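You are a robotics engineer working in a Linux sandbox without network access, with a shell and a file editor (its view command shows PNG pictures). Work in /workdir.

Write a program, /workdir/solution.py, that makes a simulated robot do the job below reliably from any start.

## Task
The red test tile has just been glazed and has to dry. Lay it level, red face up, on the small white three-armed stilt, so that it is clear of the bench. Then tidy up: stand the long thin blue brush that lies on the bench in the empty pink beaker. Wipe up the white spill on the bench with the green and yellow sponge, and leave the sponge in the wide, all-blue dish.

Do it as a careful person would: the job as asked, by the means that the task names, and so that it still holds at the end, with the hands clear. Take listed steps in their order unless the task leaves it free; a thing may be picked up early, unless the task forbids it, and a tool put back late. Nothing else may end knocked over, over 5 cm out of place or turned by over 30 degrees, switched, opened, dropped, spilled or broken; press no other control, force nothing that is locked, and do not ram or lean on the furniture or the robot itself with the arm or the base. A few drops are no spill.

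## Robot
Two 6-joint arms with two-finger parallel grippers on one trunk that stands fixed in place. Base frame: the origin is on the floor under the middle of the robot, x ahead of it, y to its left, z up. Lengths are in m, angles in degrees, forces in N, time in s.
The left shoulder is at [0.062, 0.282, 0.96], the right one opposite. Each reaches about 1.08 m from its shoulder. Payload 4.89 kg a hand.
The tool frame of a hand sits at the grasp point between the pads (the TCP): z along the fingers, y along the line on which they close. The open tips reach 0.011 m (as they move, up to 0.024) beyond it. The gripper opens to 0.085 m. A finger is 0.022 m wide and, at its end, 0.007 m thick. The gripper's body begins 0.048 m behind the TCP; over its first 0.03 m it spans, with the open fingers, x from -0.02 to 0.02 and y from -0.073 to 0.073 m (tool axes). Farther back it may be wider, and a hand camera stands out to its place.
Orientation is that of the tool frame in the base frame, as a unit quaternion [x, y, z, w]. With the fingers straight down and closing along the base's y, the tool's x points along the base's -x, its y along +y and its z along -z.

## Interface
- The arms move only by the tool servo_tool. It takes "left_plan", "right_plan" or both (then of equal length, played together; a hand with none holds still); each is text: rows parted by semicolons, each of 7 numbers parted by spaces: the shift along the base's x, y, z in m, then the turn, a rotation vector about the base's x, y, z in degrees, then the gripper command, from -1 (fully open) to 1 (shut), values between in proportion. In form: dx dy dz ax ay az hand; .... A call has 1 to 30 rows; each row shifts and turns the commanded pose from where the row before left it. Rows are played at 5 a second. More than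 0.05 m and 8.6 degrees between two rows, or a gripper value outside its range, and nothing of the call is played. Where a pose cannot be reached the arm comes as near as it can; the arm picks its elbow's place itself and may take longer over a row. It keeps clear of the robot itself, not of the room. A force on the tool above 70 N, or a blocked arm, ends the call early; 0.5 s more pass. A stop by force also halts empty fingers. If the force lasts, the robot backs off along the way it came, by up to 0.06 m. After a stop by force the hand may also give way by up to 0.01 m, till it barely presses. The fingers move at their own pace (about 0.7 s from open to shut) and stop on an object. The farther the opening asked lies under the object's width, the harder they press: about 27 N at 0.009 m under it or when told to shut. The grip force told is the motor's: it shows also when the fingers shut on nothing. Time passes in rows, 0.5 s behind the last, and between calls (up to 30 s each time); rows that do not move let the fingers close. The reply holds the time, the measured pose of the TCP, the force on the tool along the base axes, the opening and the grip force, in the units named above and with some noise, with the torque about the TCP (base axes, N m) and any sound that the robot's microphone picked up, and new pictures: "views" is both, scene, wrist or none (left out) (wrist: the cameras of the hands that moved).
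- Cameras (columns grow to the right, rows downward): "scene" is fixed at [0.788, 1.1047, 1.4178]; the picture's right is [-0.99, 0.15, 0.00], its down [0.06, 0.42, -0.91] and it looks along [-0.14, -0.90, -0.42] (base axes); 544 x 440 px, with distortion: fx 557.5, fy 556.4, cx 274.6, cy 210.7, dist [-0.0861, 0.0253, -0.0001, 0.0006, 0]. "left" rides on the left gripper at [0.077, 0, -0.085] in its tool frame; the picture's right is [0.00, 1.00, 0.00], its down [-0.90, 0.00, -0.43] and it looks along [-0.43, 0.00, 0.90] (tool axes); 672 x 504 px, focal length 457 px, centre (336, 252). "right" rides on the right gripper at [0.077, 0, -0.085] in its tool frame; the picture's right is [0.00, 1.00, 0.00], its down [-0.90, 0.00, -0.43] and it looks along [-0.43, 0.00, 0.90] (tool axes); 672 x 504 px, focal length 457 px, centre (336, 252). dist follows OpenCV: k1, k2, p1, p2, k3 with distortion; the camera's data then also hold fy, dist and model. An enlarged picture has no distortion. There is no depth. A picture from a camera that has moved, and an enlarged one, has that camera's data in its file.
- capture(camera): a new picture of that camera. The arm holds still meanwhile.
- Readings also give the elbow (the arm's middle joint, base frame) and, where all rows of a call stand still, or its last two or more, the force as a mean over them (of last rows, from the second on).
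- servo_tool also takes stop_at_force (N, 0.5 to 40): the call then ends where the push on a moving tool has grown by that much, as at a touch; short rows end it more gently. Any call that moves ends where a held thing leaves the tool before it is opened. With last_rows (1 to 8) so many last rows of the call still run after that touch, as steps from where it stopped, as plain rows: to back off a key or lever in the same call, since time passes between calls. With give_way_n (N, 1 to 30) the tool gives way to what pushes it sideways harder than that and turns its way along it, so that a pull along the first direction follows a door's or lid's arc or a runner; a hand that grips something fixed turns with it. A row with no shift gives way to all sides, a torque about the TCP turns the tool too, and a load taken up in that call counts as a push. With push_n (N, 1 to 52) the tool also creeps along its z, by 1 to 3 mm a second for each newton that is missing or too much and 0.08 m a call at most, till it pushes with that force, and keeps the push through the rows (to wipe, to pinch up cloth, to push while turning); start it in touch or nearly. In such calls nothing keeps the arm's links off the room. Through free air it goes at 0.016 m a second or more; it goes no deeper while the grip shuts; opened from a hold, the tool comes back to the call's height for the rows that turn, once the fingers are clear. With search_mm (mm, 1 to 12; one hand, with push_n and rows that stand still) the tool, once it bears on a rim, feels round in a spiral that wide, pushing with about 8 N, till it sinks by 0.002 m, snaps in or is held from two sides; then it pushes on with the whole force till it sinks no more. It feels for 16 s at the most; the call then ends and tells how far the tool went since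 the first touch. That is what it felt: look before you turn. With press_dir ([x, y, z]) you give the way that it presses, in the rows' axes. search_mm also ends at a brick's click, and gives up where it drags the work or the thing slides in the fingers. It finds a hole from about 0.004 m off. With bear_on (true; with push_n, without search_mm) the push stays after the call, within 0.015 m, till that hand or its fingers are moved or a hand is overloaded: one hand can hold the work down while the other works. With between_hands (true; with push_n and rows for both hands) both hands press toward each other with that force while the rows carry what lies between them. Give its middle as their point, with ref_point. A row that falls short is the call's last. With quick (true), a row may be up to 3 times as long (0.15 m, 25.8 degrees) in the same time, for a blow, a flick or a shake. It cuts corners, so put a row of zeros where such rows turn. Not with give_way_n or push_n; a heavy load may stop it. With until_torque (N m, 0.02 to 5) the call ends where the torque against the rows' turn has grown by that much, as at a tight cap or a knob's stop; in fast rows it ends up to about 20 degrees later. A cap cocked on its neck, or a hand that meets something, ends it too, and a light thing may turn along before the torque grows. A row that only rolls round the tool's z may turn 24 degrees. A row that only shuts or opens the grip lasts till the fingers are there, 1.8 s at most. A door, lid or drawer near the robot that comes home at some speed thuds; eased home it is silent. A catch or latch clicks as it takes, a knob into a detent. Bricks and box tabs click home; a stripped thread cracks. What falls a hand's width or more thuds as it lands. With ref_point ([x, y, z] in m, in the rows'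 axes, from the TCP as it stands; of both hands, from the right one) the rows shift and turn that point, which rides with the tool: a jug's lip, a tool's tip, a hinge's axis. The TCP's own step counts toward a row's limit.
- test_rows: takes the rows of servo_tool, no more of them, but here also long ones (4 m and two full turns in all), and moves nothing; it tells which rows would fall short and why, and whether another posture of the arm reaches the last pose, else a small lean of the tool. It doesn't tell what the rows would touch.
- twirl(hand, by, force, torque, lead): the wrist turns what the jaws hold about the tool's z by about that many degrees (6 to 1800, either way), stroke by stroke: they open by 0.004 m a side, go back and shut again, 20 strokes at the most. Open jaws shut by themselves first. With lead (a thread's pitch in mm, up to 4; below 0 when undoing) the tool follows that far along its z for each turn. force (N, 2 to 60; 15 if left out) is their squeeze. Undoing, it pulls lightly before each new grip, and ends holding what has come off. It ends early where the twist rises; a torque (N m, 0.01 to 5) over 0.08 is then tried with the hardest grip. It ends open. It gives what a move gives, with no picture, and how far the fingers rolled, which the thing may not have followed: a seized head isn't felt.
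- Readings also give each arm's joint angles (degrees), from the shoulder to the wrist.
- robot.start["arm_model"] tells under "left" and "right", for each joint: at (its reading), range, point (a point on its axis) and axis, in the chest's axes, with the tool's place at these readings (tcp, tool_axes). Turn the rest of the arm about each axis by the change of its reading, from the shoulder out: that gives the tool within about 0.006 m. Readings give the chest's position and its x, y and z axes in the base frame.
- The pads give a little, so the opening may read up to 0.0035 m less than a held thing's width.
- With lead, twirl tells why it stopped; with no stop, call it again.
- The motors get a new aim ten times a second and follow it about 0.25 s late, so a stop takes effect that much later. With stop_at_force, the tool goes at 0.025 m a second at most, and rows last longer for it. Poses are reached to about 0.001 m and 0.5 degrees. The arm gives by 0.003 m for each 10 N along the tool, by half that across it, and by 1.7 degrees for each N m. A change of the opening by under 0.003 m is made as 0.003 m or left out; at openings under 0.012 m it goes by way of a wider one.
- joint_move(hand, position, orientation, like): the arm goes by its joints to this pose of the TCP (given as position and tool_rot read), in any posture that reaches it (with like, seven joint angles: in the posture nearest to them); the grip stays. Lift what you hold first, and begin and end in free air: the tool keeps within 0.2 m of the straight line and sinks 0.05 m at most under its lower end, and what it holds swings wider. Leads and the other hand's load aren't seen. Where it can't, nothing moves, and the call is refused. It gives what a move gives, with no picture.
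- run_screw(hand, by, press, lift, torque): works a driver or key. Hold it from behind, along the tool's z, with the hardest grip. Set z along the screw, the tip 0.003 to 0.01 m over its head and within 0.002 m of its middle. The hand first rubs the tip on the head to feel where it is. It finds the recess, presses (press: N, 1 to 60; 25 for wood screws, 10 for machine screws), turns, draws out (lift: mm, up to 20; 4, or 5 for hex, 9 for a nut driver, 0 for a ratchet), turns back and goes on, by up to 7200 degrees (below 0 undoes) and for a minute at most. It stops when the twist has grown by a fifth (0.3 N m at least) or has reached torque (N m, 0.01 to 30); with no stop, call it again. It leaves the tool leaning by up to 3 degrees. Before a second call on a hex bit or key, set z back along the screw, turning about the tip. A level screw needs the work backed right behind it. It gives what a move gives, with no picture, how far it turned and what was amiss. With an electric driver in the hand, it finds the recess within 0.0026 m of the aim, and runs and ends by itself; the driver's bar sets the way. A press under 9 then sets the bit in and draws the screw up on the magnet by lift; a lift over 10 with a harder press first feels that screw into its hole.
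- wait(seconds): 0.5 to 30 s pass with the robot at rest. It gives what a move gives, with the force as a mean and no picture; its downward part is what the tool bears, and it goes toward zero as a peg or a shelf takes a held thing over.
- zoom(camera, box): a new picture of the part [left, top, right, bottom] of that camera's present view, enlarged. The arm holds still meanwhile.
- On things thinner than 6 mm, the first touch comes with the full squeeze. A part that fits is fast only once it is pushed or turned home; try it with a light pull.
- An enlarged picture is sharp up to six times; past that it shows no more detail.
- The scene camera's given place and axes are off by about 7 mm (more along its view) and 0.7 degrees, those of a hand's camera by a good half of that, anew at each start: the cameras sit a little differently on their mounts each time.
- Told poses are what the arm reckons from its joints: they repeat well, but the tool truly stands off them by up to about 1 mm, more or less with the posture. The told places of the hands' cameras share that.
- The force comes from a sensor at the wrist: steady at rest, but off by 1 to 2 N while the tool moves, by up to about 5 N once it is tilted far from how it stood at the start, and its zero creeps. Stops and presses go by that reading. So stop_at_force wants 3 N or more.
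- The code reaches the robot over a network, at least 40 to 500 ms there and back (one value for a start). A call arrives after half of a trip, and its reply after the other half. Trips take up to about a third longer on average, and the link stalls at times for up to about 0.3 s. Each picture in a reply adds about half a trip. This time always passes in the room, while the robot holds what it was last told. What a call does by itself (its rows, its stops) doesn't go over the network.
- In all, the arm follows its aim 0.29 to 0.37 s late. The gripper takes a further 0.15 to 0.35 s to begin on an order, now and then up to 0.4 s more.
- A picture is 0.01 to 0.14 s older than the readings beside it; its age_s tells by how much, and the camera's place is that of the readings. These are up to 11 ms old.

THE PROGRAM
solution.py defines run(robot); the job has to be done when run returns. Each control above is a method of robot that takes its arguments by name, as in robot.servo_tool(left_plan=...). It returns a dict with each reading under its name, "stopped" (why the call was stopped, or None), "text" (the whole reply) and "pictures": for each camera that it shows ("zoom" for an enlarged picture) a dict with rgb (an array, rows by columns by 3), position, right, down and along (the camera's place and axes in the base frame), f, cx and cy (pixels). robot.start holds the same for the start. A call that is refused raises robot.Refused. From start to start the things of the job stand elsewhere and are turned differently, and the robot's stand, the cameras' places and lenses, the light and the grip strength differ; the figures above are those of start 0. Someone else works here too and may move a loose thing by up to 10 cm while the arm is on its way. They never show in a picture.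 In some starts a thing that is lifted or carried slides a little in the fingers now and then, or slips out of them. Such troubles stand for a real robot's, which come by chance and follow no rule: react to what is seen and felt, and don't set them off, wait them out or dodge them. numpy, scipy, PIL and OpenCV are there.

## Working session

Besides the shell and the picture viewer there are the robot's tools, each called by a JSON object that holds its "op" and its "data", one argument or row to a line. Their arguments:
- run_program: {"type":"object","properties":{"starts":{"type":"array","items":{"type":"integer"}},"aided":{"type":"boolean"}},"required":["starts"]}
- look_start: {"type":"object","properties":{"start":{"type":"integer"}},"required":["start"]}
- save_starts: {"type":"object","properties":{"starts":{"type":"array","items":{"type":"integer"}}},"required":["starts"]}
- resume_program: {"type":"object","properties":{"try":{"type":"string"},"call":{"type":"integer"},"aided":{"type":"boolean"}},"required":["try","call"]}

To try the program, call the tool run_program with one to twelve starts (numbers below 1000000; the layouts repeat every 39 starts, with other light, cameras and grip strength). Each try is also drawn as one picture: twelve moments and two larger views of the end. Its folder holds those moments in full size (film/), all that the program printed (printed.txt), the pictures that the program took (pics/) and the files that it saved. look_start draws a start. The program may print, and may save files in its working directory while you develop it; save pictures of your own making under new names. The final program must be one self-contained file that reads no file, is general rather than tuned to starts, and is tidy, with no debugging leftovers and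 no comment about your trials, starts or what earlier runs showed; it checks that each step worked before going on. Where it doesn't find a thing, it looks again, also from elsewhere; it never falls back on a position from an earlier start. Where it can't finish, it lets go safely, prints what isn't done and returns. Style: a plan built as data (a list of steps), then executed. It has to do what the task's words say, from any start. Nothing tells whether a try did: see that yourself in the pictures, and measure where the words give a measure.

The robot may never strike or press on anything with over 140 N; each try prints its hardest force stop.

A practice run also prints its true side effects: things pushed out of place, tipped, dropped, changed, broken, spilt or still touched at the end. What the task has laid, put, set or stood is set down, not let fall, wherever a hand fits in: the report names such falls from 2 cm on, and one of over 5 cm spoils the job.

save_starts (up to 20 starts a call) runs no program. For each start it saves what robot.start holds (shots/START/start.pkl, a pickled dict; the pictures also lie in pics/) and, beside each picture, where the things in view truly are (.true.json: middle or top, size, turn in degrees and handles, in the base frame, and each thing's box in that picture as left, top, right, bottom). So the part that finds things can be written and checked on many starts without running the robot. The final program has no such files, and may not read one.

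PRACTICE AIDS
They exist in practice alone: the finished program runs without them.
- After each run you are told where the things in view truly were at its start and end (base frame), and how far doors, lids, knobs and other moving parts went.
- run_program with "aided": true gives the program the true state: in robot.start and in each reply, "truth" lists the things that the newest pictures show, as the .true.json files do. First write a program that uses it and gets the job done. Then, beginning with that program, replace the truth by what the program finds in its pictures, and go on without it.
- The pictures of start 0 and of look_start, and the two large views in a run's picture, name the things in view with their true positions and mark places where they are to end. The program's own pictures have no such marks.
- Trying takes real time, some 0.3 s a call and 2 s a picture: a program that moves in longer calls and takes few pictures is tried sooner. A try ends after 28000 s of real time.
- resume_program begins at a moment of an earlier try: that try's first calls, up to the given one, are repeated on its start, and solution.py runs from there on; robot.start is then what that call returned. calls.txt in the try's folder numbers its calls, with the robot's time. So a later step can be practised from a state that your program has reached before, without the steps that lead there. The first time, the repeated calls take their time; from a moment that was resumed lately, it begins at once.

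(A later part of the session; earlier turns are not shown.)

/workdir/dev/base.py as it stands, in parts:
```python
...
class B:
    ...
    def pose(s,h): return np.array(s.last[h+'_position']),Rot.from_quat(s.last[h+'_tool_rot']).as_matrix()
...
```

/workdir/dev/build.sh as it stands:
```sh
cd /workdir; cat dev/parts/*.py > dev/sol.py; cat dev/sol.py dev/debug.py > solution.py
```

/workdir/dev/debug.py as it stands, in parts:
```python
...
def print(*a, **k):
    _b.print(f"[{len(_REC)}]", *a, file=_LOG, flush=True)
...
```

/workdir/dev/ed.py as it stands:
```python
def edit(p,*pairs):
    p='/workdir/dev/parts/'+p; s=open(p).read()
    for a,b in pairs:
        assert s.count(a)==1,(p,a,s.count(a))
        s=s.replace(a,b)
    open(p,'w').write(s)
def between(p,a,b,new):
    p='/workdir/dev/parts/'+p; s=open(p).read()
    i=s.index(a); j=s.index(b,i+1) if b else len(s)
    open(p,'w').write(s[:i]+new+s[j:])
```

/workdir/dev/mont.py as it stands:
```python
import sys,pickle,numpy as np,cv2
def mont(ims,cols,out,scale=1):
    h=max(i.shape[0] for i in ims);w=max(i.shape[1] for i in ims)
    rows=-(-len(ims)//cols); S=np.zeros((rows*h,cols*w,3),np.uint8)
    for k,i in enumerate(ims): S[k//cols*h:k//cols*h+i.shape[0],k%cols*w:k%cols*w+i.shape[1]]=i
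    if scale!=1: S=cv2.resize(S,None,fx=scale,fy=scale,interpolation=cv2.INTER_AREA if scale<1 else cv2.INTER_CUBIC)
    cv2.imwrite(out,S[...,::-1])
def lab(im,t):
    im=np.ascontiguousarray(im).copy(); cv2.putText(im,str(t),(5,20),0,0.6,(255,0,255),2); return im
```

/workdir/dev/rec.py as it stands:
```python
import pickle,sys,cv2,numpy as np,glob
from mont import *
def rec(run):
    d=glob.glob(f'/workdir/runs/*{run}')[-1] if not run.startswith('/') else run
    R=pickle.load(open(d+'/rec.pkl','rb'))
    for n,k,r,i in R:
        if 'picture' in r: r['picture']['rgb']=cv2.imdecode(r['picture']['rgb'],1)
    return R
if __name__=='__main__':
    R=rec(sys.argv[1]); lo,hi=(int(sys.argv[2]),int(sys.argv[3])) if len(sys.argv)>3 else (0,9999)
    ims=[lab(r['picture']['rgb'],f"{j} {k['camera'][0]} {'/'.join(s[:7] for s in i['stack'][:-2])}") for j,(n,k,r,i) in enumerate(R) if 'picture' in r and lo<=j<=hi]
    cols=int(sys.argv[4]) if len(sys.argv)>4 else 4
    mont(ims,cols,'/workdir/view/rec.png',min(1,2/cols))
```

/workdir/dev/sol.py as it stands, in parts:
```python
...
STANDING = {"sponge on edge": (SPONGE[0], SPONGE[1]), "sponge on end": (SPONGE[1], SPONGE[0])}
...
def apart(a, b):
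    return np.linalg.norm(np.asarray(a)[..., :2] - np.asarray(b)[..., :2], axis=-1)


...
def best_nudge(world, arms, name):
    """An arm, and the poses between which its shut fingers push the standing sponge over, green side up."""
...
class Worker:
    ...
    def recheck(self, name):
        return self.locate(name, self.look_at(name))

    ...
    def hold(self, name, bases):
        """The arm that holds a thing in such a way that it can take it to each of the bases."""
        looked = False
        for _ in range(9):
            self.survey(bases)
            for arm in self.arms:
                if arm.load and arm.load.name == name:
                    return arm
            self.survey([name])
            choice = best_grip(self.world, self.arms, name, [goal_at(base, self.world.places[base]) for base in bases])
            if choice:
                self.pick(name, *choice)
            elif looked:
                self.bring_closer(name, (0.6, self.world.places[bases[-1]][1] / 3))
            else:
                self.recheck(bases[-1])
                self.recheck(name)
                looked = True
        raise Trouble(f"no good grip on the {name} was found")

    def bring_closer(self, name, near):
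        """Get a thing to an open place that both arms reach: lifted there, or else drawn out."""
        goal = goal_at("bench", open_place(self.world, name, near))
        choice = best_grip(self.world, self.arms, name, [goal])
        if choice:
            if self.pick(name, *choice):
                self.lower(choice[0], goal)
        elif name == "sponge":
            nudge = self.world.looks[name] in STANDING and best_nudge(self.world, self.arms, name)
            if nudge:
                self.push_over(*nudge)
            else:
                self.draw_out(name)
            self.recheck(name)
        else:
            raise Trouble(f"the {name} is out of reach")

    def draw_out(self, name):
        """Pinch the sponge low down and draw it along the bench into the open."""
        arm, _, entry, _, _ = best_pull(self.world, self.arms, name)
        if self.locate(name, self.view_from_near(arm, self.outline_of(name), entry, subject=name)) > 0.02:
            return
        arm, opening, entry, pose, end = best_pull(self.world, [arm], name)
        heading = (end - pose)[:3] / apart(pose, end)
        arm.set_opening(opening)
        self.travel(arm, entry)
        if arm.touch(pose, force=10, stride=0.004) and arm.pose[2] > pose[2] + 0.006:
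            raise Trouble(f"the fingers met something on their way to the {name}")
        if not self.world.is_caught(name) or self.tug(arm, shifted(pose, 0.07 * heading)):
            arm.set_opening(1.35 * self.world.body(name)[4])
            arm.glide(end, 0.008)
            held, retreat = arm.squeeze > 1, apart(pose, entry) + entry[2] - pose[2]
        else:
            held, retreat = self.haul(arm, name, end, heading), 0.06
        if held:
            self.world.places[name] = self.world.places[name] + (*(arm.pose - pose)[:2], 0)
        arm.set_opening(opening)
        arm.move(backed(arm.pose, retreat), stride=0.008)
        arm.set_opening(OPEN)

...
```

```bash
cd /workdir/dev; python - <<'E'
from ed import *
edit('60_worker.py',('apart(pose, entry) + entry[2] - pose[2]','np.linalg.norm((entry - pose)[:3])'),
('''            nudge = self.world.looks[name] in STANDING and best_nudge(self.world, self.arms, name)
''','''            standing = self.world.looks[name] in STANDING
            if standing and (self.recheck(name) > 0.015 or self.world.looks[name] not in STANDING):
                return
            nudge = standing and best_nudge(self.world, self.arms, name)
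'''),('for _ in range(9):','for _ in range(10):'))
E
cd /workdir; sh dev/build.sh; python -m pyflakes dev/sol.py 2>&1 | head; python -c "import solution; print('ok')"; rm -f log.txt; grep -n "print(" dev/sol.py; awk 'length>120' dev/sol.py | wc -l
```

```text
python3.13: No module named pyflakes
ok
1636:        print(f"Trouble: {trouble}.")
1663:            print(f"Not done: {step.aim}.")
0
```

{"op": "run_program", "data": {
  "starts": [339,340,378,379,312,347,334,341,342,343,344,345]
}}

```text
start 339: the program ran to its end; ended at 480 s after 234 calls; force stops 0; side effects: clay sponge tipped; picture: runs/028_start339/film.png
truly, at the start (base frame, m): glaze test tile middle [0.659, 0.106, 0.884], turned 66.0 degrees; kiln stilt middle [0.806, 0.301, 0.884], turned -178.0 degrees; underglaze brush middle [0.916, 0.269, 0.884], turned 75.0 degrees; bisque beaker middle [0.727, 0.402, 0.932], turned 58.0 degrees; sponge middle [1.027, 0.073, 0.896]; stoneware dish middle [0.834, -0.326, 0.895], turned -89.0 degrees; powdered enamel plaque middle [0.689, 0.28, 0.882], turned -80.0 degrees
truly, at the end (base frame, m): glaze test tile middle [0.815, 0.302, 0.892], turned 75.0 degrees; kiln stilt middle [0.806, 0.301, 0.884], turned -178.0 degrees; underglaze brush middle [0.731, 0.376, 0.974], turned -88.0 degrees; bisque beaker middle [0.727, 0.402, 0.932], turned 58.0 degrees; sponge middle [0.834, -0.326, 0.908]; stoneware dish middle [0.834, -0.326, 0.895], turned -89.0 degrees; clay slug middle [0.63, -0.45, 0.902], turned -90.0 degrees
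truly, parts that move: clay extruder ram slides from 0 (shut) to 75 (open) mm: -0 at the start, -0 to -0 on the way, -0 at the end; clay extruder lever turns from 0 (shut) to 70 (open) degrees: -0 at the start, -0 to -0 on the way, -0 at the end; clay bench stamps drawer slides from 0 (shut) to 317 (open) mm: 0 at the start, 0 to 0 on the way, 0 at the end; tile press lever turns from 0 (shut) to 70 (open) degrees: -0 at the start, -0 to -0 on the way, -0 at the end; tile press ram slides from 0 (shut) to 60 (open) mm: -0 at the start, -0 to -0 on the way, -0 at the end; banding wheel top turns from 0 (shut) to 360 (open) degrees: -0 at the start, -0 to -0 on the way, -0 at the end; pug mill lid turns from 0 (shut) to 100 (open) degrees: -0 at the start, -0 to -0 on the way, -0 at the end; pug mill power switch turns from 0 (shut) to 50 (open) degrees: -0 at the start, -0 to -0 on the way, -0 at the end

start 340: the program ran to its end; ended at 360 s after 207 calls; force stops 0; side effects: none; picture: runs/028_start340/film.png
truly, at the start (base frame, m): glaze test tile middle [0.415, -0.012, 0.884], turned -159.0 degrees; kiln stilt middle [0.344, 0.071, 0.884], turned 77.0 degrees; underglaze brush middle [0.548, 0.124, 0.884], turned 69.0 degrees; bisque beaker middle [0.452, 0.448, 0.932], turned 86.0 degrees; sponge middle [0.852, -0.023, 0.896]; stoneware dish middle [0.62, -0.34, 0.895], turned 4.0 degrees; clay extruder ram middle [0.76, -0.18, 1.156], slid to -0.0 (shut 0.0, open 0.075); tile press lever middle [0.743, 0.058, 1.233], turned to -0.0 degrees (shut 0.0, open 70.0); underglaze pan middle [0.48, -0.38, 0.89], turned -90.0 degrees; powdered enamel plaque middle [0.45, 0.18, 0.882], turned -80.0 degrees; tile press ram middle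 [0.765, 0.1, 1.009], slid to -0.0 (shut 0.0, open 0.06)
truly, at the end (base frame, m): glaze test tile middle [0.344, 0.064, 0.892], turned -180.0 degrees; kiln stilt middle [0.344, 0.071, 0.884], turned 77.0 degrees; underglaze brush middle [0.44, 0.47, 0.973], turned 119.0 degrees; bisque beaker middle [0.452, 0.448, 0.932], turned 86.0 degrees; sponge middle [0.622, -0.34, 0.907]; stoneware dish middle [0.62, -0.34, 0.895], turned 4.0 degrees; clay slug middle [0.38, -0.55, 0.902], turned -90.0 degrees; underglaze pan middle [0.48, -0.38, 0.89], turned -90.0 degrees; clay scrap middle [0.45, -0.65, 0.907], turned -90.0 degrees; stoneware clay lump middle [0.45, 0.7, 0.934]; terracotta clay lump middle [0.6, 0.68, 0.934]
truly, parts that move: clay extruder ram slides from 0 (shut) to 75 (open) mm: -0 at the start, -0 to -0 on the way, -0 at the end; tile press lever turns from 0 (shut) to 70 (open) degrees: -0 at the start, -0 to -0 on the way, -0 at the end; tile press ram slides from 0 (shut) to 60 (open) mm: -0 at the start, -0 to -0 on the way, -0 at the end; clay bench stamps drawer slides from 0 (shut) to 317 (open) mm: 0 at the start, 0 to 0 on the way, 0 at the end; pug mill lid turns from 0 (shut) to 100 (open) degrees: -0 at the start, -0 to -0 on the way, -0 at the end; clay extruder lever turns from 0 (shut) to 70 (open) degrees: -0 at the start, -0 to -0 on the way, -0 at the end; banding wheel top turns from 0 (shut) to 360 (open) degrees: -0 at the start, -0 to -0 on the way, -0 at the end; clay bench cloths drawer slides from 0 (shut) to 317 (open) mm: 0 at the start, 0 to 0 on the way, 0 at the end

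start 378: the program ran to its end; ended at 453 s after 258 calls; force stops 0; side effects: none; picture: runs/028_start378/film.png
truly, at the start (base frame, m): glaze test tile middle [0.659, 0.106, 0.884], turned 66.0 degrees; kiln stilt middle [0.806, 0.301, 0.884], turned -178.0 degrees; underglaze brush middle [0.916, 0.269, 0.884], turned 75.0 degrees; bisque beaker middle [0.727, 0.402, 0.932], turned 58.0 degrees; sponge middle [1.027, 0.073, 0.896]; stoneware dish middle [0.834, -0.326, 0.895], turned -89.0 degrees; underglaze pan middle [0.719, -0.28, 0.89], turned -90.0 degrees
truly, at the end (base frame, m): glaze test tile middle [0.814, 0.3, 0.892], turned 89.0 degrees; kiln stilt middle [0.806, 0.301, 0.884], turned -178.0 degrees; underglaze brush middle [0.73, 0.376, 0.973], turned -89.0 degrees; bisque beaker middle [0.727, 0.402, 0.932], turned 58.0 degrees; sponge middle [0.836, -0.326, 0.907]; stoneware dish middle [0.834, -0.326, 0.895], turned -89.0 degrees; clay slug middle [0.63, -0.45, 0.902], turned -90.0 degrees
truly, parts that move: clay extruder ram slides from 0 (shut) to 75 (open) mm: -0 at the start, -0 to -0 on the way, -0 at the end; clay extruder lever turns from 0 (shut) to 70 (open) degrees: -0 at the start, -0 to -0 on the way, -0 at the end; clay bench stamps drawer slides from 0 (shut) to 317 (open) mm: 0 at the start, 0 to 0 on the way, 0 at the end; tile press lever turns from 0 (shut) to 70 (open) degrees: -0 at the start, -0 to -0 on the way, -0 at the end; tile press ram slides from 0 (shut) to 60 (open) mm: -0 at the start, -0 to -0 on the way, -0 at the end; banding wheel top turns from 0 (shut) to 360 (open) degrees: -0 at the start, -0 to -0 on the way, -0 at the end; clay bench sponges drawer slides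 from 0 (shut) to 317 (open) mm: 0 at the start, 0 to 0 on the way, 0 at the end; pug mill lid turns from 0 (shut) to 100 (open) degrees: -0 at the start, -0 to -0 on the way, -0 at the end

start 379: the program ran to its end; ended at 394 s after 224 calls; force stops 0; side effects: none; picture: runs/028_start379/film.png
truly, at the start (base frame, m): glaze test tile middle [0.415, -0.012, 0.884], turned -159.0 degrees; kiln stilt middle [0.344, 0.071, 0.884], turned 77.0 degrees; underglaze brush middle [0.548, 0.124, 0.884], turned 69.0 degrees; bisque beaker middle [0.452, 0.448, 0.932], turned 86.0 degrees; sponge middle [0.852, -0.023, 0.896]; stoneware dish middle [0.62, -0.34, 0.895], turned 4.0 degrees; clay extruder ram middle [0.76, -0.18, 1.156], slid to -0.0 (shut 0.0, open 0.075); clay extruder lever middle [0.751, -0.222, 1.328], turned to -0.0 degrees (shut 0.0, open 70.0); tile press lever middle [0.743, 0.058, 1.233], turned to -0.0 degrees (shut 0.0, open 70.0); powdered enamel plaque middle [0.45, 0.18, 0.882], turned -80.0 degrees; tile press ram middle [0.765, 0.1, 1.009], slid to -0.0 (shut 0.0, open 0.06); underglaze pan middle [0.48, -0.38, 0.89], turned -90.0 degrees; banding wheel top middle [0.77, 0.37, 0.96], turned to -0.0 degrees (shut 0.0, open 360.0); banding wheel middle [0.77, 0.37, 0.915], turned -90.0 degrees
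truly, at the end (base frame, m): glaze test tile middle [0.342, 0.063, 0.892], turned -135.0 degrees; underglaze brush middle [0.457, 0.474, 0.974], turned 89.0 degrees; bisque beaker middle [0.452, 0.448, 0.932], turned 86.0 degrees; sponge middle [0.62, -0.342, 0.907]; stoneware dish middle [0.62, -0.34, 0.895], turned 4.0 degrees; clay slug middle [0.38, -0.55, 0.902], turned -90.0 degrees; underglaze pan middle [0.48, -0.38, 0.89], turned -90.0 degrees; clay scrap middle [0.45, -0.65, 0.907], turned -90.0 degrees; stoneware clay lump middle [0.45, 0.7, 0.934]; terracotta clay lump middle [0.6, 0.68, 0.934]
truly, parts that move: clay extruder ram slides from 0 (shut) to 75 (open) mm: -0 at the start, -0 to -0 on the way, -0 at the end; clay extruder lever turns from 0 (shut) to 70 (open) degrees: -0 at the start, -0 to -0 on the way, -0 at the end; tile press lever turns from 0 (shut) to 70 (open) degrees: -0 at the start, -0 to -0 on the way, -0 at the end; tile press ram slides from 0 (shut) to 60 (open) mm: -0 at the start, -0 to -0 on the way, -0 at the end; banding wheel top turns from 0 (shut) to 360 (open) degrees: -0 at the start, -0 to -0 on the way, -0 at the end; pug mill lid turns from 0 (shut) to 100 (open) degrees: -0 at the start, -0 to -0 on the way, -0 at the end

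start 312: the program ran to its end; ended at 480 s after 241 calls; force stops 0; side effects: none; picture: runs/028_start312/film.png
truly, at the start (base frame, m): glaze test tile middle [0.669, 0.079, 0.884], turned -122.0 degrees; kiln stilt middle [0.834, 0.019, 0.884], turned 128.0 degrees; underglaze brush middle [0.853, 0.349, 0.884], turned -7.0 degrees; bisque beaker middle [0.732, 0.555, 0.932], turned -137.0 degrees; sponge middle [0.947, 0.136, 0.897]; stoneware dish middle [0.89, -0.378, 0.895], turned -172.0 degrees; underglaze pan middle [0.744, -0.28, 0.89], turned -90.0 degrees
truly, at the end (base frame, m): glaze test tile middle [0.839, 0.013, 0.892], turned -105.0 degrees; kiln stilt middle [0.834, 0.019, 0.884], turned 128.0 degrees; underglaze brush middle [0.758, 0.552, 0.974], turned -14.0 degrees; bisque beaker middle [0.732, 0.555, 0.932], turned -137.0 degrees; sponge middle [0.889, -0.377, 0.907]; stoneware dish middle [0.89, -0.378, 0.895], turned -172.0 degrees
truly, parts that move: clay extruder ram slides from 0 (shut) to 75 (open) mm: -0 at the start, -0 to -0 on the way, -0 at the end; clay bench stamps drawer slides from 0 (shut) to 317 (open) mm: 0 at the start, 0 to 0 on the way, 0 at the end; clay extruder lever turns from 0 (shut) to 70 (open) degrees: -0 at the start, -0 to -0 on the way, -0 at the end; tile press lever turns from 0 (shut) to 70 (open) degrees: -0 at the start, -0 to -0 on the way, -0 at the end; tile press ram slides from 0 (shut) to 60 (open) mm: -0 at the start, -0 to -0 on the way, -0 at the end; banding wheel top turns from 0 (shut) to 360 (open) degrees: -0 at the start, -0 to -0 on the way, -0 at the end; clay bench cloths drawer slides from 0 (shut) to 317 (open) mm: 0 at the start, 0 to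 0 on the way, 0 at the end; pug mill lid turns from 0 (shut) to 100 (open) degrees: -0 at the start, -0 to -0 on the way, -0 at the end

start 347: the program ran to its end; ended at 387 s after 211 calls; force stops 0; side effects: none; picture: runs/028_start347/film.png
truly, at the start (base frame, m): glaze test tile middle [0.683, 0.038, 0.884], turned 51.0 degrees; kiln stilt middle [0.57, 0.184, 0.884], turned 91.0 degrees; underglaze brush middle [0.873, 0.029, 0.884], turned -25.0 degrees; bisque beaker middle [0.765, 0.478, 0.932], turned 25.0 degrees; sponge middle [0.901, 0.158, 0.896]; stoneware dish middle [0.787, -0.425, 0.895], turned 5.0 degrees; powdered enamel plaque middle [0.63, 0.247, 0.882], turned -80.0 degrees; underglaze pan middle [0.66, -0.313, 0.89], turned -90.0 degrees; clay slug middle [0.63, -0.5, 0.902], turned -90.0 degrees
truly, at the end (base frame, m): glaze test tile middle [0.571, 0.176, 0.892], turned 45.0 degrees; kiln stilt middle [0.57, 0.184, 0.884], turned 91.0 degrees; underglaze brush middle [0.79, 0.47, 0.973], turned -13.0 degrees; bisque beaker middle [0.765, 0.478, 0.932], turned 25.0 degrees; sponge middle [0.786, -0.423, 0.907]; stoneware dish middle [0.787, -0.425, 0.895], turned 5.0 degrees; clay slug middle [0.63, -0.5, 0.902], turned -90.0 degrees
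truly, parts that move: clay extruder ram slides from 0 (shut) to 75 (open) mm: -0 at the start, -0 to -0 on the way, -0 at the end; clay extruder lever turns from 0 (shut) to 70 (open) degrees: -0 at the start, -0 to -0 on the way, -0 at the end; clay bench stamps drawer slides from 0 (shut) to 317 (open) mm: 0 at the start, 0 to 0 on the way, 0 at the end; tile press lever turns from 0 (shut) to 70 (open) degrees: -0 at the start, -0 to -0 on the way, -0 at the end; tile press ram slides from 0 (shut) to 60 (open) mm: -0 at the start, -0 to -0 on the way, -0 at the end; pug mill lid turns from 0 (shut) to 100 (open) degrees: -0 at the start, -0 to -0 on the way, -0 at the end; banding wheel top turns from 0 (shut) to 360 (open) degrees: -0 at the start, -0 to -0 on the way, -0 at the end; pug mill power switch turns from 0 (shut) to 50 (open) degrees: -0 at the start, -0 to -0 on the way, -0 at the end

start 334: the program ran to its end; ended at 549 s after 271 calls; force stops 0; side effects: none; picture: runs/028_start334/film.png
truly, at the start (base frame, m): glaze test tile middle [0.54, 0.165, 0.884], turned 147.0 degrees; kiln stilt middle [0.641, 0.033, 0.884], turned -116.0 degrees; underglaze brush middle [0.809, 0.256, 0.884], turned -94.0 degrees; bisque beaker middle [0.666, 0.555, 0.932], turned 167.0 degrees; sponge middle [0.842, 0.087, 0.896]; stoneware dish middle [0.828, -0.237, 0.895], turned -14.0 degrees; powdered enamel plaque middle [0.608, 0.28, 0.882], turned -80.0 degrees
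truly, at the end (base frame, m): glaze test tile middle [0.644, 0.041, 0.892], turned 150.0 degrees; kiln stilt middle [0.641, 0.033, 0.884], turned -116.0 degrees; underglaze brush middle [0.664, 0.529, 0.973], turned -93.0 degrees; bisque beaker middle [0.666, 0.555, 0.932], turned 167.0 degrees; sponge middle [0.833, -0.236, 0.907]; stoneware dish middle [0.828, -0.237, 0.895], turned -14.0 degrees; clay slug middle [0.58, -0.45, 0.902], turned -90.0 degrees; clay scrap middle [0.65, -0.55, 0.907], turned -90.0 degrees
truly, parts that move: clay extruder ram slides from 0 (shut) to 75 (open) mm: -0 at the start, -0 to -0 on the way, -0 at the end; clay extruder lever turns from 0 (shut) to 70 (open) degrees: -0 at the start, -0 to -0 on the way, -0 at the end; tile press lever turns from 0 (shut) to 70 (open) degrees: -0 at the start, -0 to -0 on the way, -0 at the end; clay bench stamps drawer slides from 0 (shut) to 317 (open) mm: 0 at the start, 0 to 0 on the way, 0 at the end; tile press ram slides from 0 (shut) to 60 (open) mm: -0 at the start, -0 to -0 on the way, -0 at the end; pug mill lid turns from 0 (shut) to 100 (open) degrees: -0 at the start, -0 to -0 on the way, -0 at the end; banding wheel top turns from 0 (shut) to 360 (open) degrees: -0 at the start, -0 to -0 on the way, -0 at the end; clay bench cloths drawer slides from 0 (shut) to 317 (open) mm: 0 at the start, 0 to 0 on the way, 0 at the end

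start 341: the program ran to its end; ended at 270 s after 175 calls; force stops 0; side effects: none; picture: runs/028_start341/film.png
truly, at the start (base frame, m): glaze test tile middle [0.699, 0.149, 0.884], turned -61.0 degrees; kiln stilt middle [0.626, 0.011, 0.884], turned 131.0 degrees; underglaze brush middle [0.88, 0.203, 0.884], turned 112.0 degrees; bisque beaker middle [0.826, 0.433, 0.932], turned 136.0 degrees; sponge middle [0.924, -0.011, 0.896]; stoneware dish middle [0.87, -0.37, 0.895], turned -90.0 degrees
truly, at the end (base frame, m): glaze test tile middle [0.631, 0.003, 0.892], turned -60.0 degrees; kiln stilt middle [0.626, 0.011, 0.884], turned 130.0 degrees; underglaze brush middle [0.843, 0.453, 0.973], turned 58.0 degrees; bisque beaker middle [0.826, 0.433, 0.932], turned 136.0 degrees; sponge middle [0.871, -0.369, 0.907]; stoneware dish middle [0.87, -0.37, 0.895], turned -90.0 degrees
truly, parts that move: clay extruder ram slides from 0 (shut) to 75 (open) mm: -0 at the start, -0 to -0 on the way, -0 at the end; clay bench stamps drawer slides from 0 (shut) to 317 (open) mm: 0 at the start, 0 to 0 on the way, 0 at the end; clay extruder lever turns from 0 (shut) to 70 (open) degrees: -0 at the start, -0 to -0 on the way, -0 at the end; tile press lever turns from 0 (shut) to 70 (open) degrees: -0 at the start, -0 to -0 on the way, -0 at the end; tile press ram slides from 0 (shut) to 60 (open) mm: -0 at the start, -0 to -0 on the way, -0 at the end; banding wheel top turns from 0 (shut) to 360 (open) degrees: -0 at the start, -0 to -0 on the way, -0 at the end; clay bench sponges drawer slides from 0 (shut) to 317 (open) mm: 0 at the start, 0 to 0 on the way, 0 at the end; clay bench cloths drawer slides from 0 (shut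) to 317 (open) mm: 0 at the start, 0 to 0 on the way, 0 at the end

start 342: the program ran to its end; ended at 290 s after 186 calls; force stops 0; side effects: none; picture: runs/028_start342/film.png
truly, at the start (base frame, m): glaze test tile middle [0.644, 0.111, 0.884], turned -125.0 degrees; kiln stilt middle [0.757, -0.04, 0.884], turned -61.0 degrees; underglaze brush middle [0.892, 0.176, 0.884], turned -128.0 degrees; bisque beaker middle [0.857, 0.454, 0.932], turned -169.0 degrees; sponge middle [0.846, -0.028, 0.896]; stoneware dish middle [0.974, -0.284, 0.895], turned 111.0 degrees; underglaze pan middle [0.772, -0.33, 0.89], turned -90.0 degrees
truly, at the end (base frame, m): glaze test tile middle [0.753, -0.033, 0.892], turned -75.0 degrees; kiln stilt middle [0.757, -0.04, 0.884], turned -61.0 degrees; underglaze brush middle [0.873, 0.434, 0.973], turned -55.0 degrees; bisque beaker middle [0.857, 0.454, 0.932], turned -169.0 degrees; sponge middle [0.974, -0.285, 0.907]; stoneware dish middle [0.974, -0.284, 0.895], turned 111.0 degrees
truly, parts that move: clay extruder ram slides from 0 (shut) to 75 (open) mm: -0 at the start, -0 to -0 on the way, -0 at the end; clay bench stamps drawer slides from 0 (shut) to 317 (open) mm: 0 at the start, 0 to 0 on the way, 0 at the end; clay extruder lever turns from 0 (shut) to 70 (open) degrees: -0 at the start, -0 to -0 on the way, -0 at the end; tile press lever turns from 0 (shut) to 70 (open) degrees: -0 at the start, -0 to -0 on the way, -0 at the end; tile press ram slides from 0 (shut) to 60 (open) mm: -0 at the start, -0 to -0 on the way, -0 at the end; clay bench cloths drawer slides from 0 (shut) to 317 (open) mm: 0 at the start, 0 to 0 on the way, 0 at the end; banding wheel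 top turns from 0 (shut) to 360 (open) degrees: -0 at the start, -0 to -0 on the way, -0 at the end; clay bench tools drawer slides from 0 (shut) to 317 (open) mm: 0 at the start, 0 to 0 on the way, 0 at the end

start 343: the program ran to its end; ended at 328 s after 185 calls; force stops 0; side effects: none; picture: runs/028_start343/film.png
truly, at the start (base frame, m): glaze test tile middle [0.683, -0.082, 0.884], turned 133.0 degrees; kiln stilt middle [0.537, 0.05, 0.884], turned 53.0 degrees; underglaze brush middle [0.751, 0.256, 0.884], turned 116.0 degrees; bisque beaker middle [0.556, 0.449, 0.932], turned -124.0 degrees; sponge middle [0.827, -0.085, 0.896]; stoneware dish middle [0.794, -0.476, 0.895], turned -99.0 degrees
truly, at the end (base frame, m): glaze test tile middle [0.533, 0.044, 0.892], turned 120.0 degrees; underglaze brush middle [0.546, 0.472, 0.974], turned 120.0 degrees; bisque beaker middle [0.556, 0.449, 0.932], turned -124.0 degrees; sponge middle [0.794, -0.476, 0.907]; stoneware dish middle [0.794, -0.476, 0.895], turned -99.0 degrees; clay slug middle [0.58, -0.55, 0.902], turned -90.0 degrees
truly, parts that move: clay extruder ram slides from 0 (shut) to 75 (open) mm: -0 at the start, -0 to -0 on the way, -0 at the end; clay extruder lever turns from 0 (shut) to 70 (open) degrees: -0 at the start, -0 to -0 on the way, -0 at the end; tile press lever turns from 0 (shut) to 70 (open) degrees: -0 at the start, -0 to -0 on the way, -0 at the end; clay bench stamps drawer slides from 0 (shut) to 317 (open) mm: 0 at the start, 0 to 0 on the way, 0 at the end; tile press ram slides from 0 (shut) to 60 (open) mm: -0 at the start, -0 to -0 on the way, -0 at the end; pug mill lid turns from 0 (shut) to 100 (open) degrees: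 -0 at the start, -0 to -0 on the way, -0 at the end; clay bench cloths drawer slides from 0 (shut) to 317 (open) mm: 0 at the start, 0 to 0 on the way, 0 at the end; banding wheel top turns from 0 (shut) to 360 (open) degrees: -0 at the start, -0 to -0 on the way, -0 at the end

start 344: the program ran to its end; ended at 349 s after 203 calls; force stops 0; side effects: none; picture: runs/028_start344/film.png
truly, at the start (base frame, m): glaze test tile middle [0.68, -0.003, 0.884], turned 26.0 degrees; kiln stilt middle [0.717, 0.172, 0.884], turned 139.0 degrees; underglaze brush middle [0.829, 0.198, 0.884], turned -53.0 degrees; bisque beaker middle [0.657, 0.389, 0.932], turned 99.0 degrees; sponge middle [0.899, 0.01, 0.896]; stoneware dish middle [0.814, -0.48, 0.895], turned -89.0 degrees; underglaze pan middle [0.66, -0.354, 0.89], turned -90.0 degrees; clay slug middle [0.63, -0.55, 0.902], turned -90.0 degrees
truly, at the end (base frame, m): glaze test tile middle [0.722, 0.168, 0.892], turned 75.0 degrees; underglaze brush middle [0.661, 0.363, 0.973], turned -76.0 degrees; bisque beaker middle [0.657, 0.389, 0.932], turned 99.0 degrees; sponge middle [0.814, -0.481, 0.907]; stoneware dish middle [0.814, -0.48, 0.895], turned -89.0 degrees; clay slug middle [0.63, -0.55, 0.902], turned -90.0 degrees
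truly, parts that move: clay extruder ram slides from 0 (shut) to 75 (open) mm: -0 at the start, -0 to -0 on the way, -0 at the end; clay extruder lever turns from 0 (shut) to 70 (open) degrees: -0 at the start, -0 to -0 on the way, -0 at the end; clay bench stamps drawer slides from 0 (shut) to 317 (open) mm: 0 at the start, 0 to 0 on the way, 0 at the end; tile press lever turns from 0 (shut) to 70 (open) degrees: -0 at the start, -0 to -0 on the way, -0 at the end; tile press ram slides from 0 (shut) to 60 (open) mm: -0 at the start, -0 to -0 on the way, -0 at the end; clay bench cloths drawer slides from 0 (shut) to 317 (open) mm: 0 at the start, 0 to 0 on the way, 0 at the end; banding wheel top turns from 0 (shut) to 360 (open) degrees: -0 at the start, -0 to -0 on the way, -0 at the end

start 345: the program ran to its end; ended at 290 s after 189 calls; force stops 0; side effects: none; picture: runs/028_start345/film.png
truly, at the start (base frame, m): glaze test tile middle [0.654, -0.073, 0.884], turned 19.0 degrees; kiln stilt middle [0.832, 0.258, 0.884], turned -129.0 degrees; underglaze brush middle [0.638, 0.049, 0.884], turned 178.0 degrees; bisque beaker middle [0.754, 0.452, 0.932], turned 156.0 degrees; sponge middle [0.899, -0.044, 0.896]; stoneware dish middle [0.838, -0.456, 0.895], turned -72.0 degrees; powdered enamel plaque middle [0.657, 0.18, 0.882], turned -80.0 degrees
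truly, at the end (base frame, m): glaze test tile middle [0.837, 0.263, 0.892], turned 30.0 degrees; kiln stilt middle [0.832, 0.258, 0.884], turned -129.0 degrees; underglaze brush middle [0.759, 0.427, 0.973], turned -89.0 degrees; bisque beaker middle [0.754, 0.452, 0.932], turned 156.0 degrees; sponge middle [0.838, -0.456, 0.907]; stoneware dish middle [0.838, -0.456, 0.895], turned -73.0 degrees; clay slug middle [0.63, -0.55, 0.902], turned -90.0 degrees
truly, parts that move: clay extruder ram slides from 0 (shut) to 75 (open) mm: -0 at the start, -0 to -0 on the way, -0 at the end; clay extruder lever turns from 0 (shut) to 70 (open) degrees: -0 at the start, -0 to -0 on the way, -0 at the end; clay bench stamps drawer slides from 0 (shut) to 317 (open) mm: 0 at the start, 0 to 0 on the way, 0 at the end; tile press lever turns from 0 (shut) to 70 (open) degrees: -0 at the start, -0 to -0 on the way, -0 at the end; tile press ram slides from 0 (shut) to 60 (open) mm: -0 at the start, -0 to -0 on the way, -0 at the end; pug mill lid turns from 0 (shut) to 100 (open) degrees: -0 at the start, -0 to -0 on the way, -0 at the end; clay bench cloths drawer slides from 0 (shut) to 317 (open) mm: 0 at the start, 0 to 0 on the way, 0 at the end; banding wheel top turns from 0 (shut) to 360 (open) degrees: -0 at the start, -0 to -0 on the way, -0 at the end
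```

```bash
cd /workdir; cp dev/sol.py dev/sol_028.py; for d in runs/028_start*; do echo -n "${d#*start}: "; grep -v -e '^  ' -e calls -e 'STOPPED.*touch' $d/log.txt | grep -v 'pick .* True' | sed -e 's/\.0\b//g' -e 's/, /,/g' -e "s/\['\([a-z]*\)'\]/\1/" | cut -c1-80 | tr '\n' '|' ; cat $d/printed.txt | head -3; echo; done; cd dev; python - <<'E'
from rec import *
R=rec('028_start339'); j0=[j for j,x in enumerate(R) if 'haul' in x[3]['stack']]
print(j0)
for j in j0+[j0[-1]+1,j0[-1]+2]:
    r=R[j][2]; print(j,np.round(r['left_position'],3),r['left_contact_force'],r['left_grip_width'],r['left_finger_force'],(r['stopped'] or '')[:30])
P=[(j,r['picture']['rgb']) for j,(n,k,r,i) in enumerate(R) if 'picture' in r and j>j0[0]-12][:8]
mont([lab(p,f'{j}') for j,p in P],4,'/workdir/view/rec.png',.42)
E
```

```text
312: [58] STOPPED stopped in row 6 (left hand): the held thing left the tool; the com|[58] Trouble: the left hand did not get to its pose (stopped in row 6 (left hand|[158] tug [] False|[165] haul sponge False|[181] Trouble: the sponge is no longer where it was.|
334: [86] pick brush False|[100] pick brush False|[100] bring_closer brush   [-0.044,0.166,67.5]|[105] pick brush False|[118] STOPPED stopped in row 6 (left hand): the held thing left the tool; the co|[118] Trouble: the left hand did not get to its pose (stopped in row 6 (left han|[147] STOPPED stopped in row 10 (left hand): the held thing left the tool; the c|[147] Trouble: the left hand did not get to its pose (stopped in row 10 (left ha|[207] pick sponge False|[220] bring_closer sponge   [-0.137,0.24,67.75]|
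339: [172] tug [] False|[175] STOPPED stopped in row 24 (left hand): the held thing left the tool; the c|[179] haul sponge False|[185] bring_closer sponge  upturned [-0.108,0.074,16.75]|
340: [143] tug [] False|[150] haul sponge True|[156] bring_closer sponge   [-0.087,0.127,58.25]|
341: 
342: 
343: [52] pick tile False|
344: [100] pick brush False|
345: 
347: [104] bring_closer brush   [-0.044,0.287,-9.5]|[154] tug [] True|[162] bring_closer sponge   [-0.316,0.125,-6.25]|
378: [55] pick tile False|[197] tug [] False|[203] haul sponge True|[209] bring_closer sponge   [-0.113,0.149,48.5]|
379: [53] pick tile False|[99] STOPPED stopped in row 6 (right hand): the held thing left the tool; the co|[99] Trouble: the right hand did not get to its pose (stopped in row 6 (right ha|[161] tug [] False|[169] haul sponge True|[175] bring_closer sponge   [-0.042,0.139,56.75]|
[172, 173, 174, 175, 176, 177, 178]
172 [1.01  0.063 0.919] [-2.3, 5.0, 9.0] 0.0119 32.2 
173 [1.01  0.063 0.917] [-3.1, 5.3, 11.5] 0.0119 32.2 
174 [0.926 0.061 0.919] [10.2, 6.9, 8.4] 0.0 29.5 stopped in row 24 (left hand):
175 [0.806 0.042 0.909] [2.6, 0.7, 4.8] 0.0 29.4 
176 [0.771 0.042 0.909] [2.0, 1.2, 4.6] 0.0 29.1 
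177 [0.792 0.052 0.928] [0.6, 0.2, 0.1] 0.0 28.6 
178 [0.792 0.053 0.928] [0.3, -0.2, -0.4] 0.0201 0.1 
179 [0.792 0.053 0.927] [0.3, -0.2, 0.0] 0.0697 0.1 
180 [0.813 0.076 0.978] [0.4, -1.3, -1.1] 0.07 0.1 
```

View /workdir/view/rec.png

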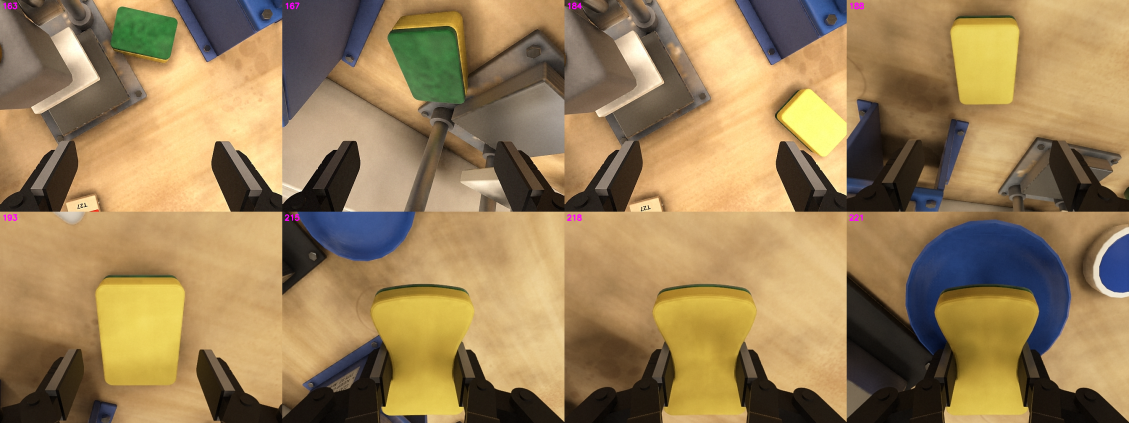

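```bash
cd /workdir/dev; python - <<'E'
from rec import *
for s,a,b in ((312,155,168),(347,150,158)):
  R=rec(f'028_start{s}')
  for j in range(a,b):
    n,k,r,i=R[j]
    if n=='servo_tool': 
        h='left' if 'left_plan' in k else 'right'
        print(j,i['stack'][-3:-1],np.round(r[h+'_position'],3),r[h+'_contact_force'],r[h+'_grip_width'],r[h+'_finger_force'],(r['stopped'] or '')[:30])
R=rec('028_start312')
P=[(j,r['picture']['rgb']) for j,(n,k,r,i) in enumerate(R) if 'picture' in r and j>148][:8]
mont([lab(p,f'{j}') for j,p in P],4,'/workdir/view/rec.png',.42)
E
```

```text
155 ['move', 'glide'] [0.927 0.137 0.947] [0.6, -0.4, 0.9] 0.0853 0.1 
156 ['touch', 'glide'] [0.931 0.134 0.909] [1.5, 1.0, 3.2] 0.0853 0.3 
157 ['tug', 'set_opening'] [0.932 0.134 0.918] [-0.3, 1.4, 15.6] 0.0216 12.5 
158 ['haul', 'set_opening'] [0.932 0.134 0.918] [-0.9, 1.5, 17.2] 0.0155 20.9 
159 ['move', 'glide'] [0.932 0.134 0.918] [-0.5, 1.4, 16.7] 0.0155 21.2 
160 ['haul', 'glide'] [0.814 0.134 0.91 ] [7.3, -0.1, 9.6] 0.0004 9.5 
161 ['haul', 'glide'] [0.695 0.133 0.908] [7.7, -0.2, 10.1] 0.0004 9.0 
162 ['haul', 'glide'] [0.611 0.134 0.908] [8.1, -1.0, 11.2] 0.0004 9.4 
163 ['move', 'glide'] [0.626 0.128 0.918] [4.7, -1.3, 7.7] 0.0 8.1 
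164 ['haul', 'set_opening'] [0.626 0.128 0.921] [1.0, -0.5, 4.4] 0.0195 0.1 
165 ['draw_out', 'set_opening'] [0.626 0.128 0.922] [-0.2, -1.3, 2.3] 0.0853 0.1 
166 ['move', 'glide'] [0.654 0.122 0.965] [0.0, 0.1, -2.1] 0.0853 0.2 
167 ['move', 'glide'] [0.903 0.2   1.05 ] [2.6, -0.8, 1.5] 0.0853 0.2 
150 ['move', 'glide'] [0.9   0.157 0.945] [-0.3, 0.4, 0.4] 0.0851 0.0 
151 ['touch', 'glide'] [0.898 0.158 0.907] [-0.4, 0.7, 0.8] 0.0851 0.1 
152 ['tug', 'set_opening'] [0.898 0.158 0.913] [1.1, 1.3, 8.2] 0.0208 27.2 
153 ['tug', 'glide'] [0.84  0.122 0.908] [5.9, 1.3, 13.1] 0.0215 26.9 
154 ['draw_out', 'set_opening'] [0.84  0.122 0.912] [0.0, 0.3, 2.7] 0.0419 6.9 
155 ['draw_out', 'glide'] [0.639 0.007 0.904] [9.2, 5.6, 17.8] 0.0432 11.5 
156 ['draw_out', 'glide'] [ 0.621 -0.004  0.905] [7.0, 5.0, 14.7] 0.0429 11.3 
157 ['draw_out', 'set_opening'] [ 0.623 -0.003  0.909] [-0.2, -0.1, 0.7] 0.0851 0.0 
```

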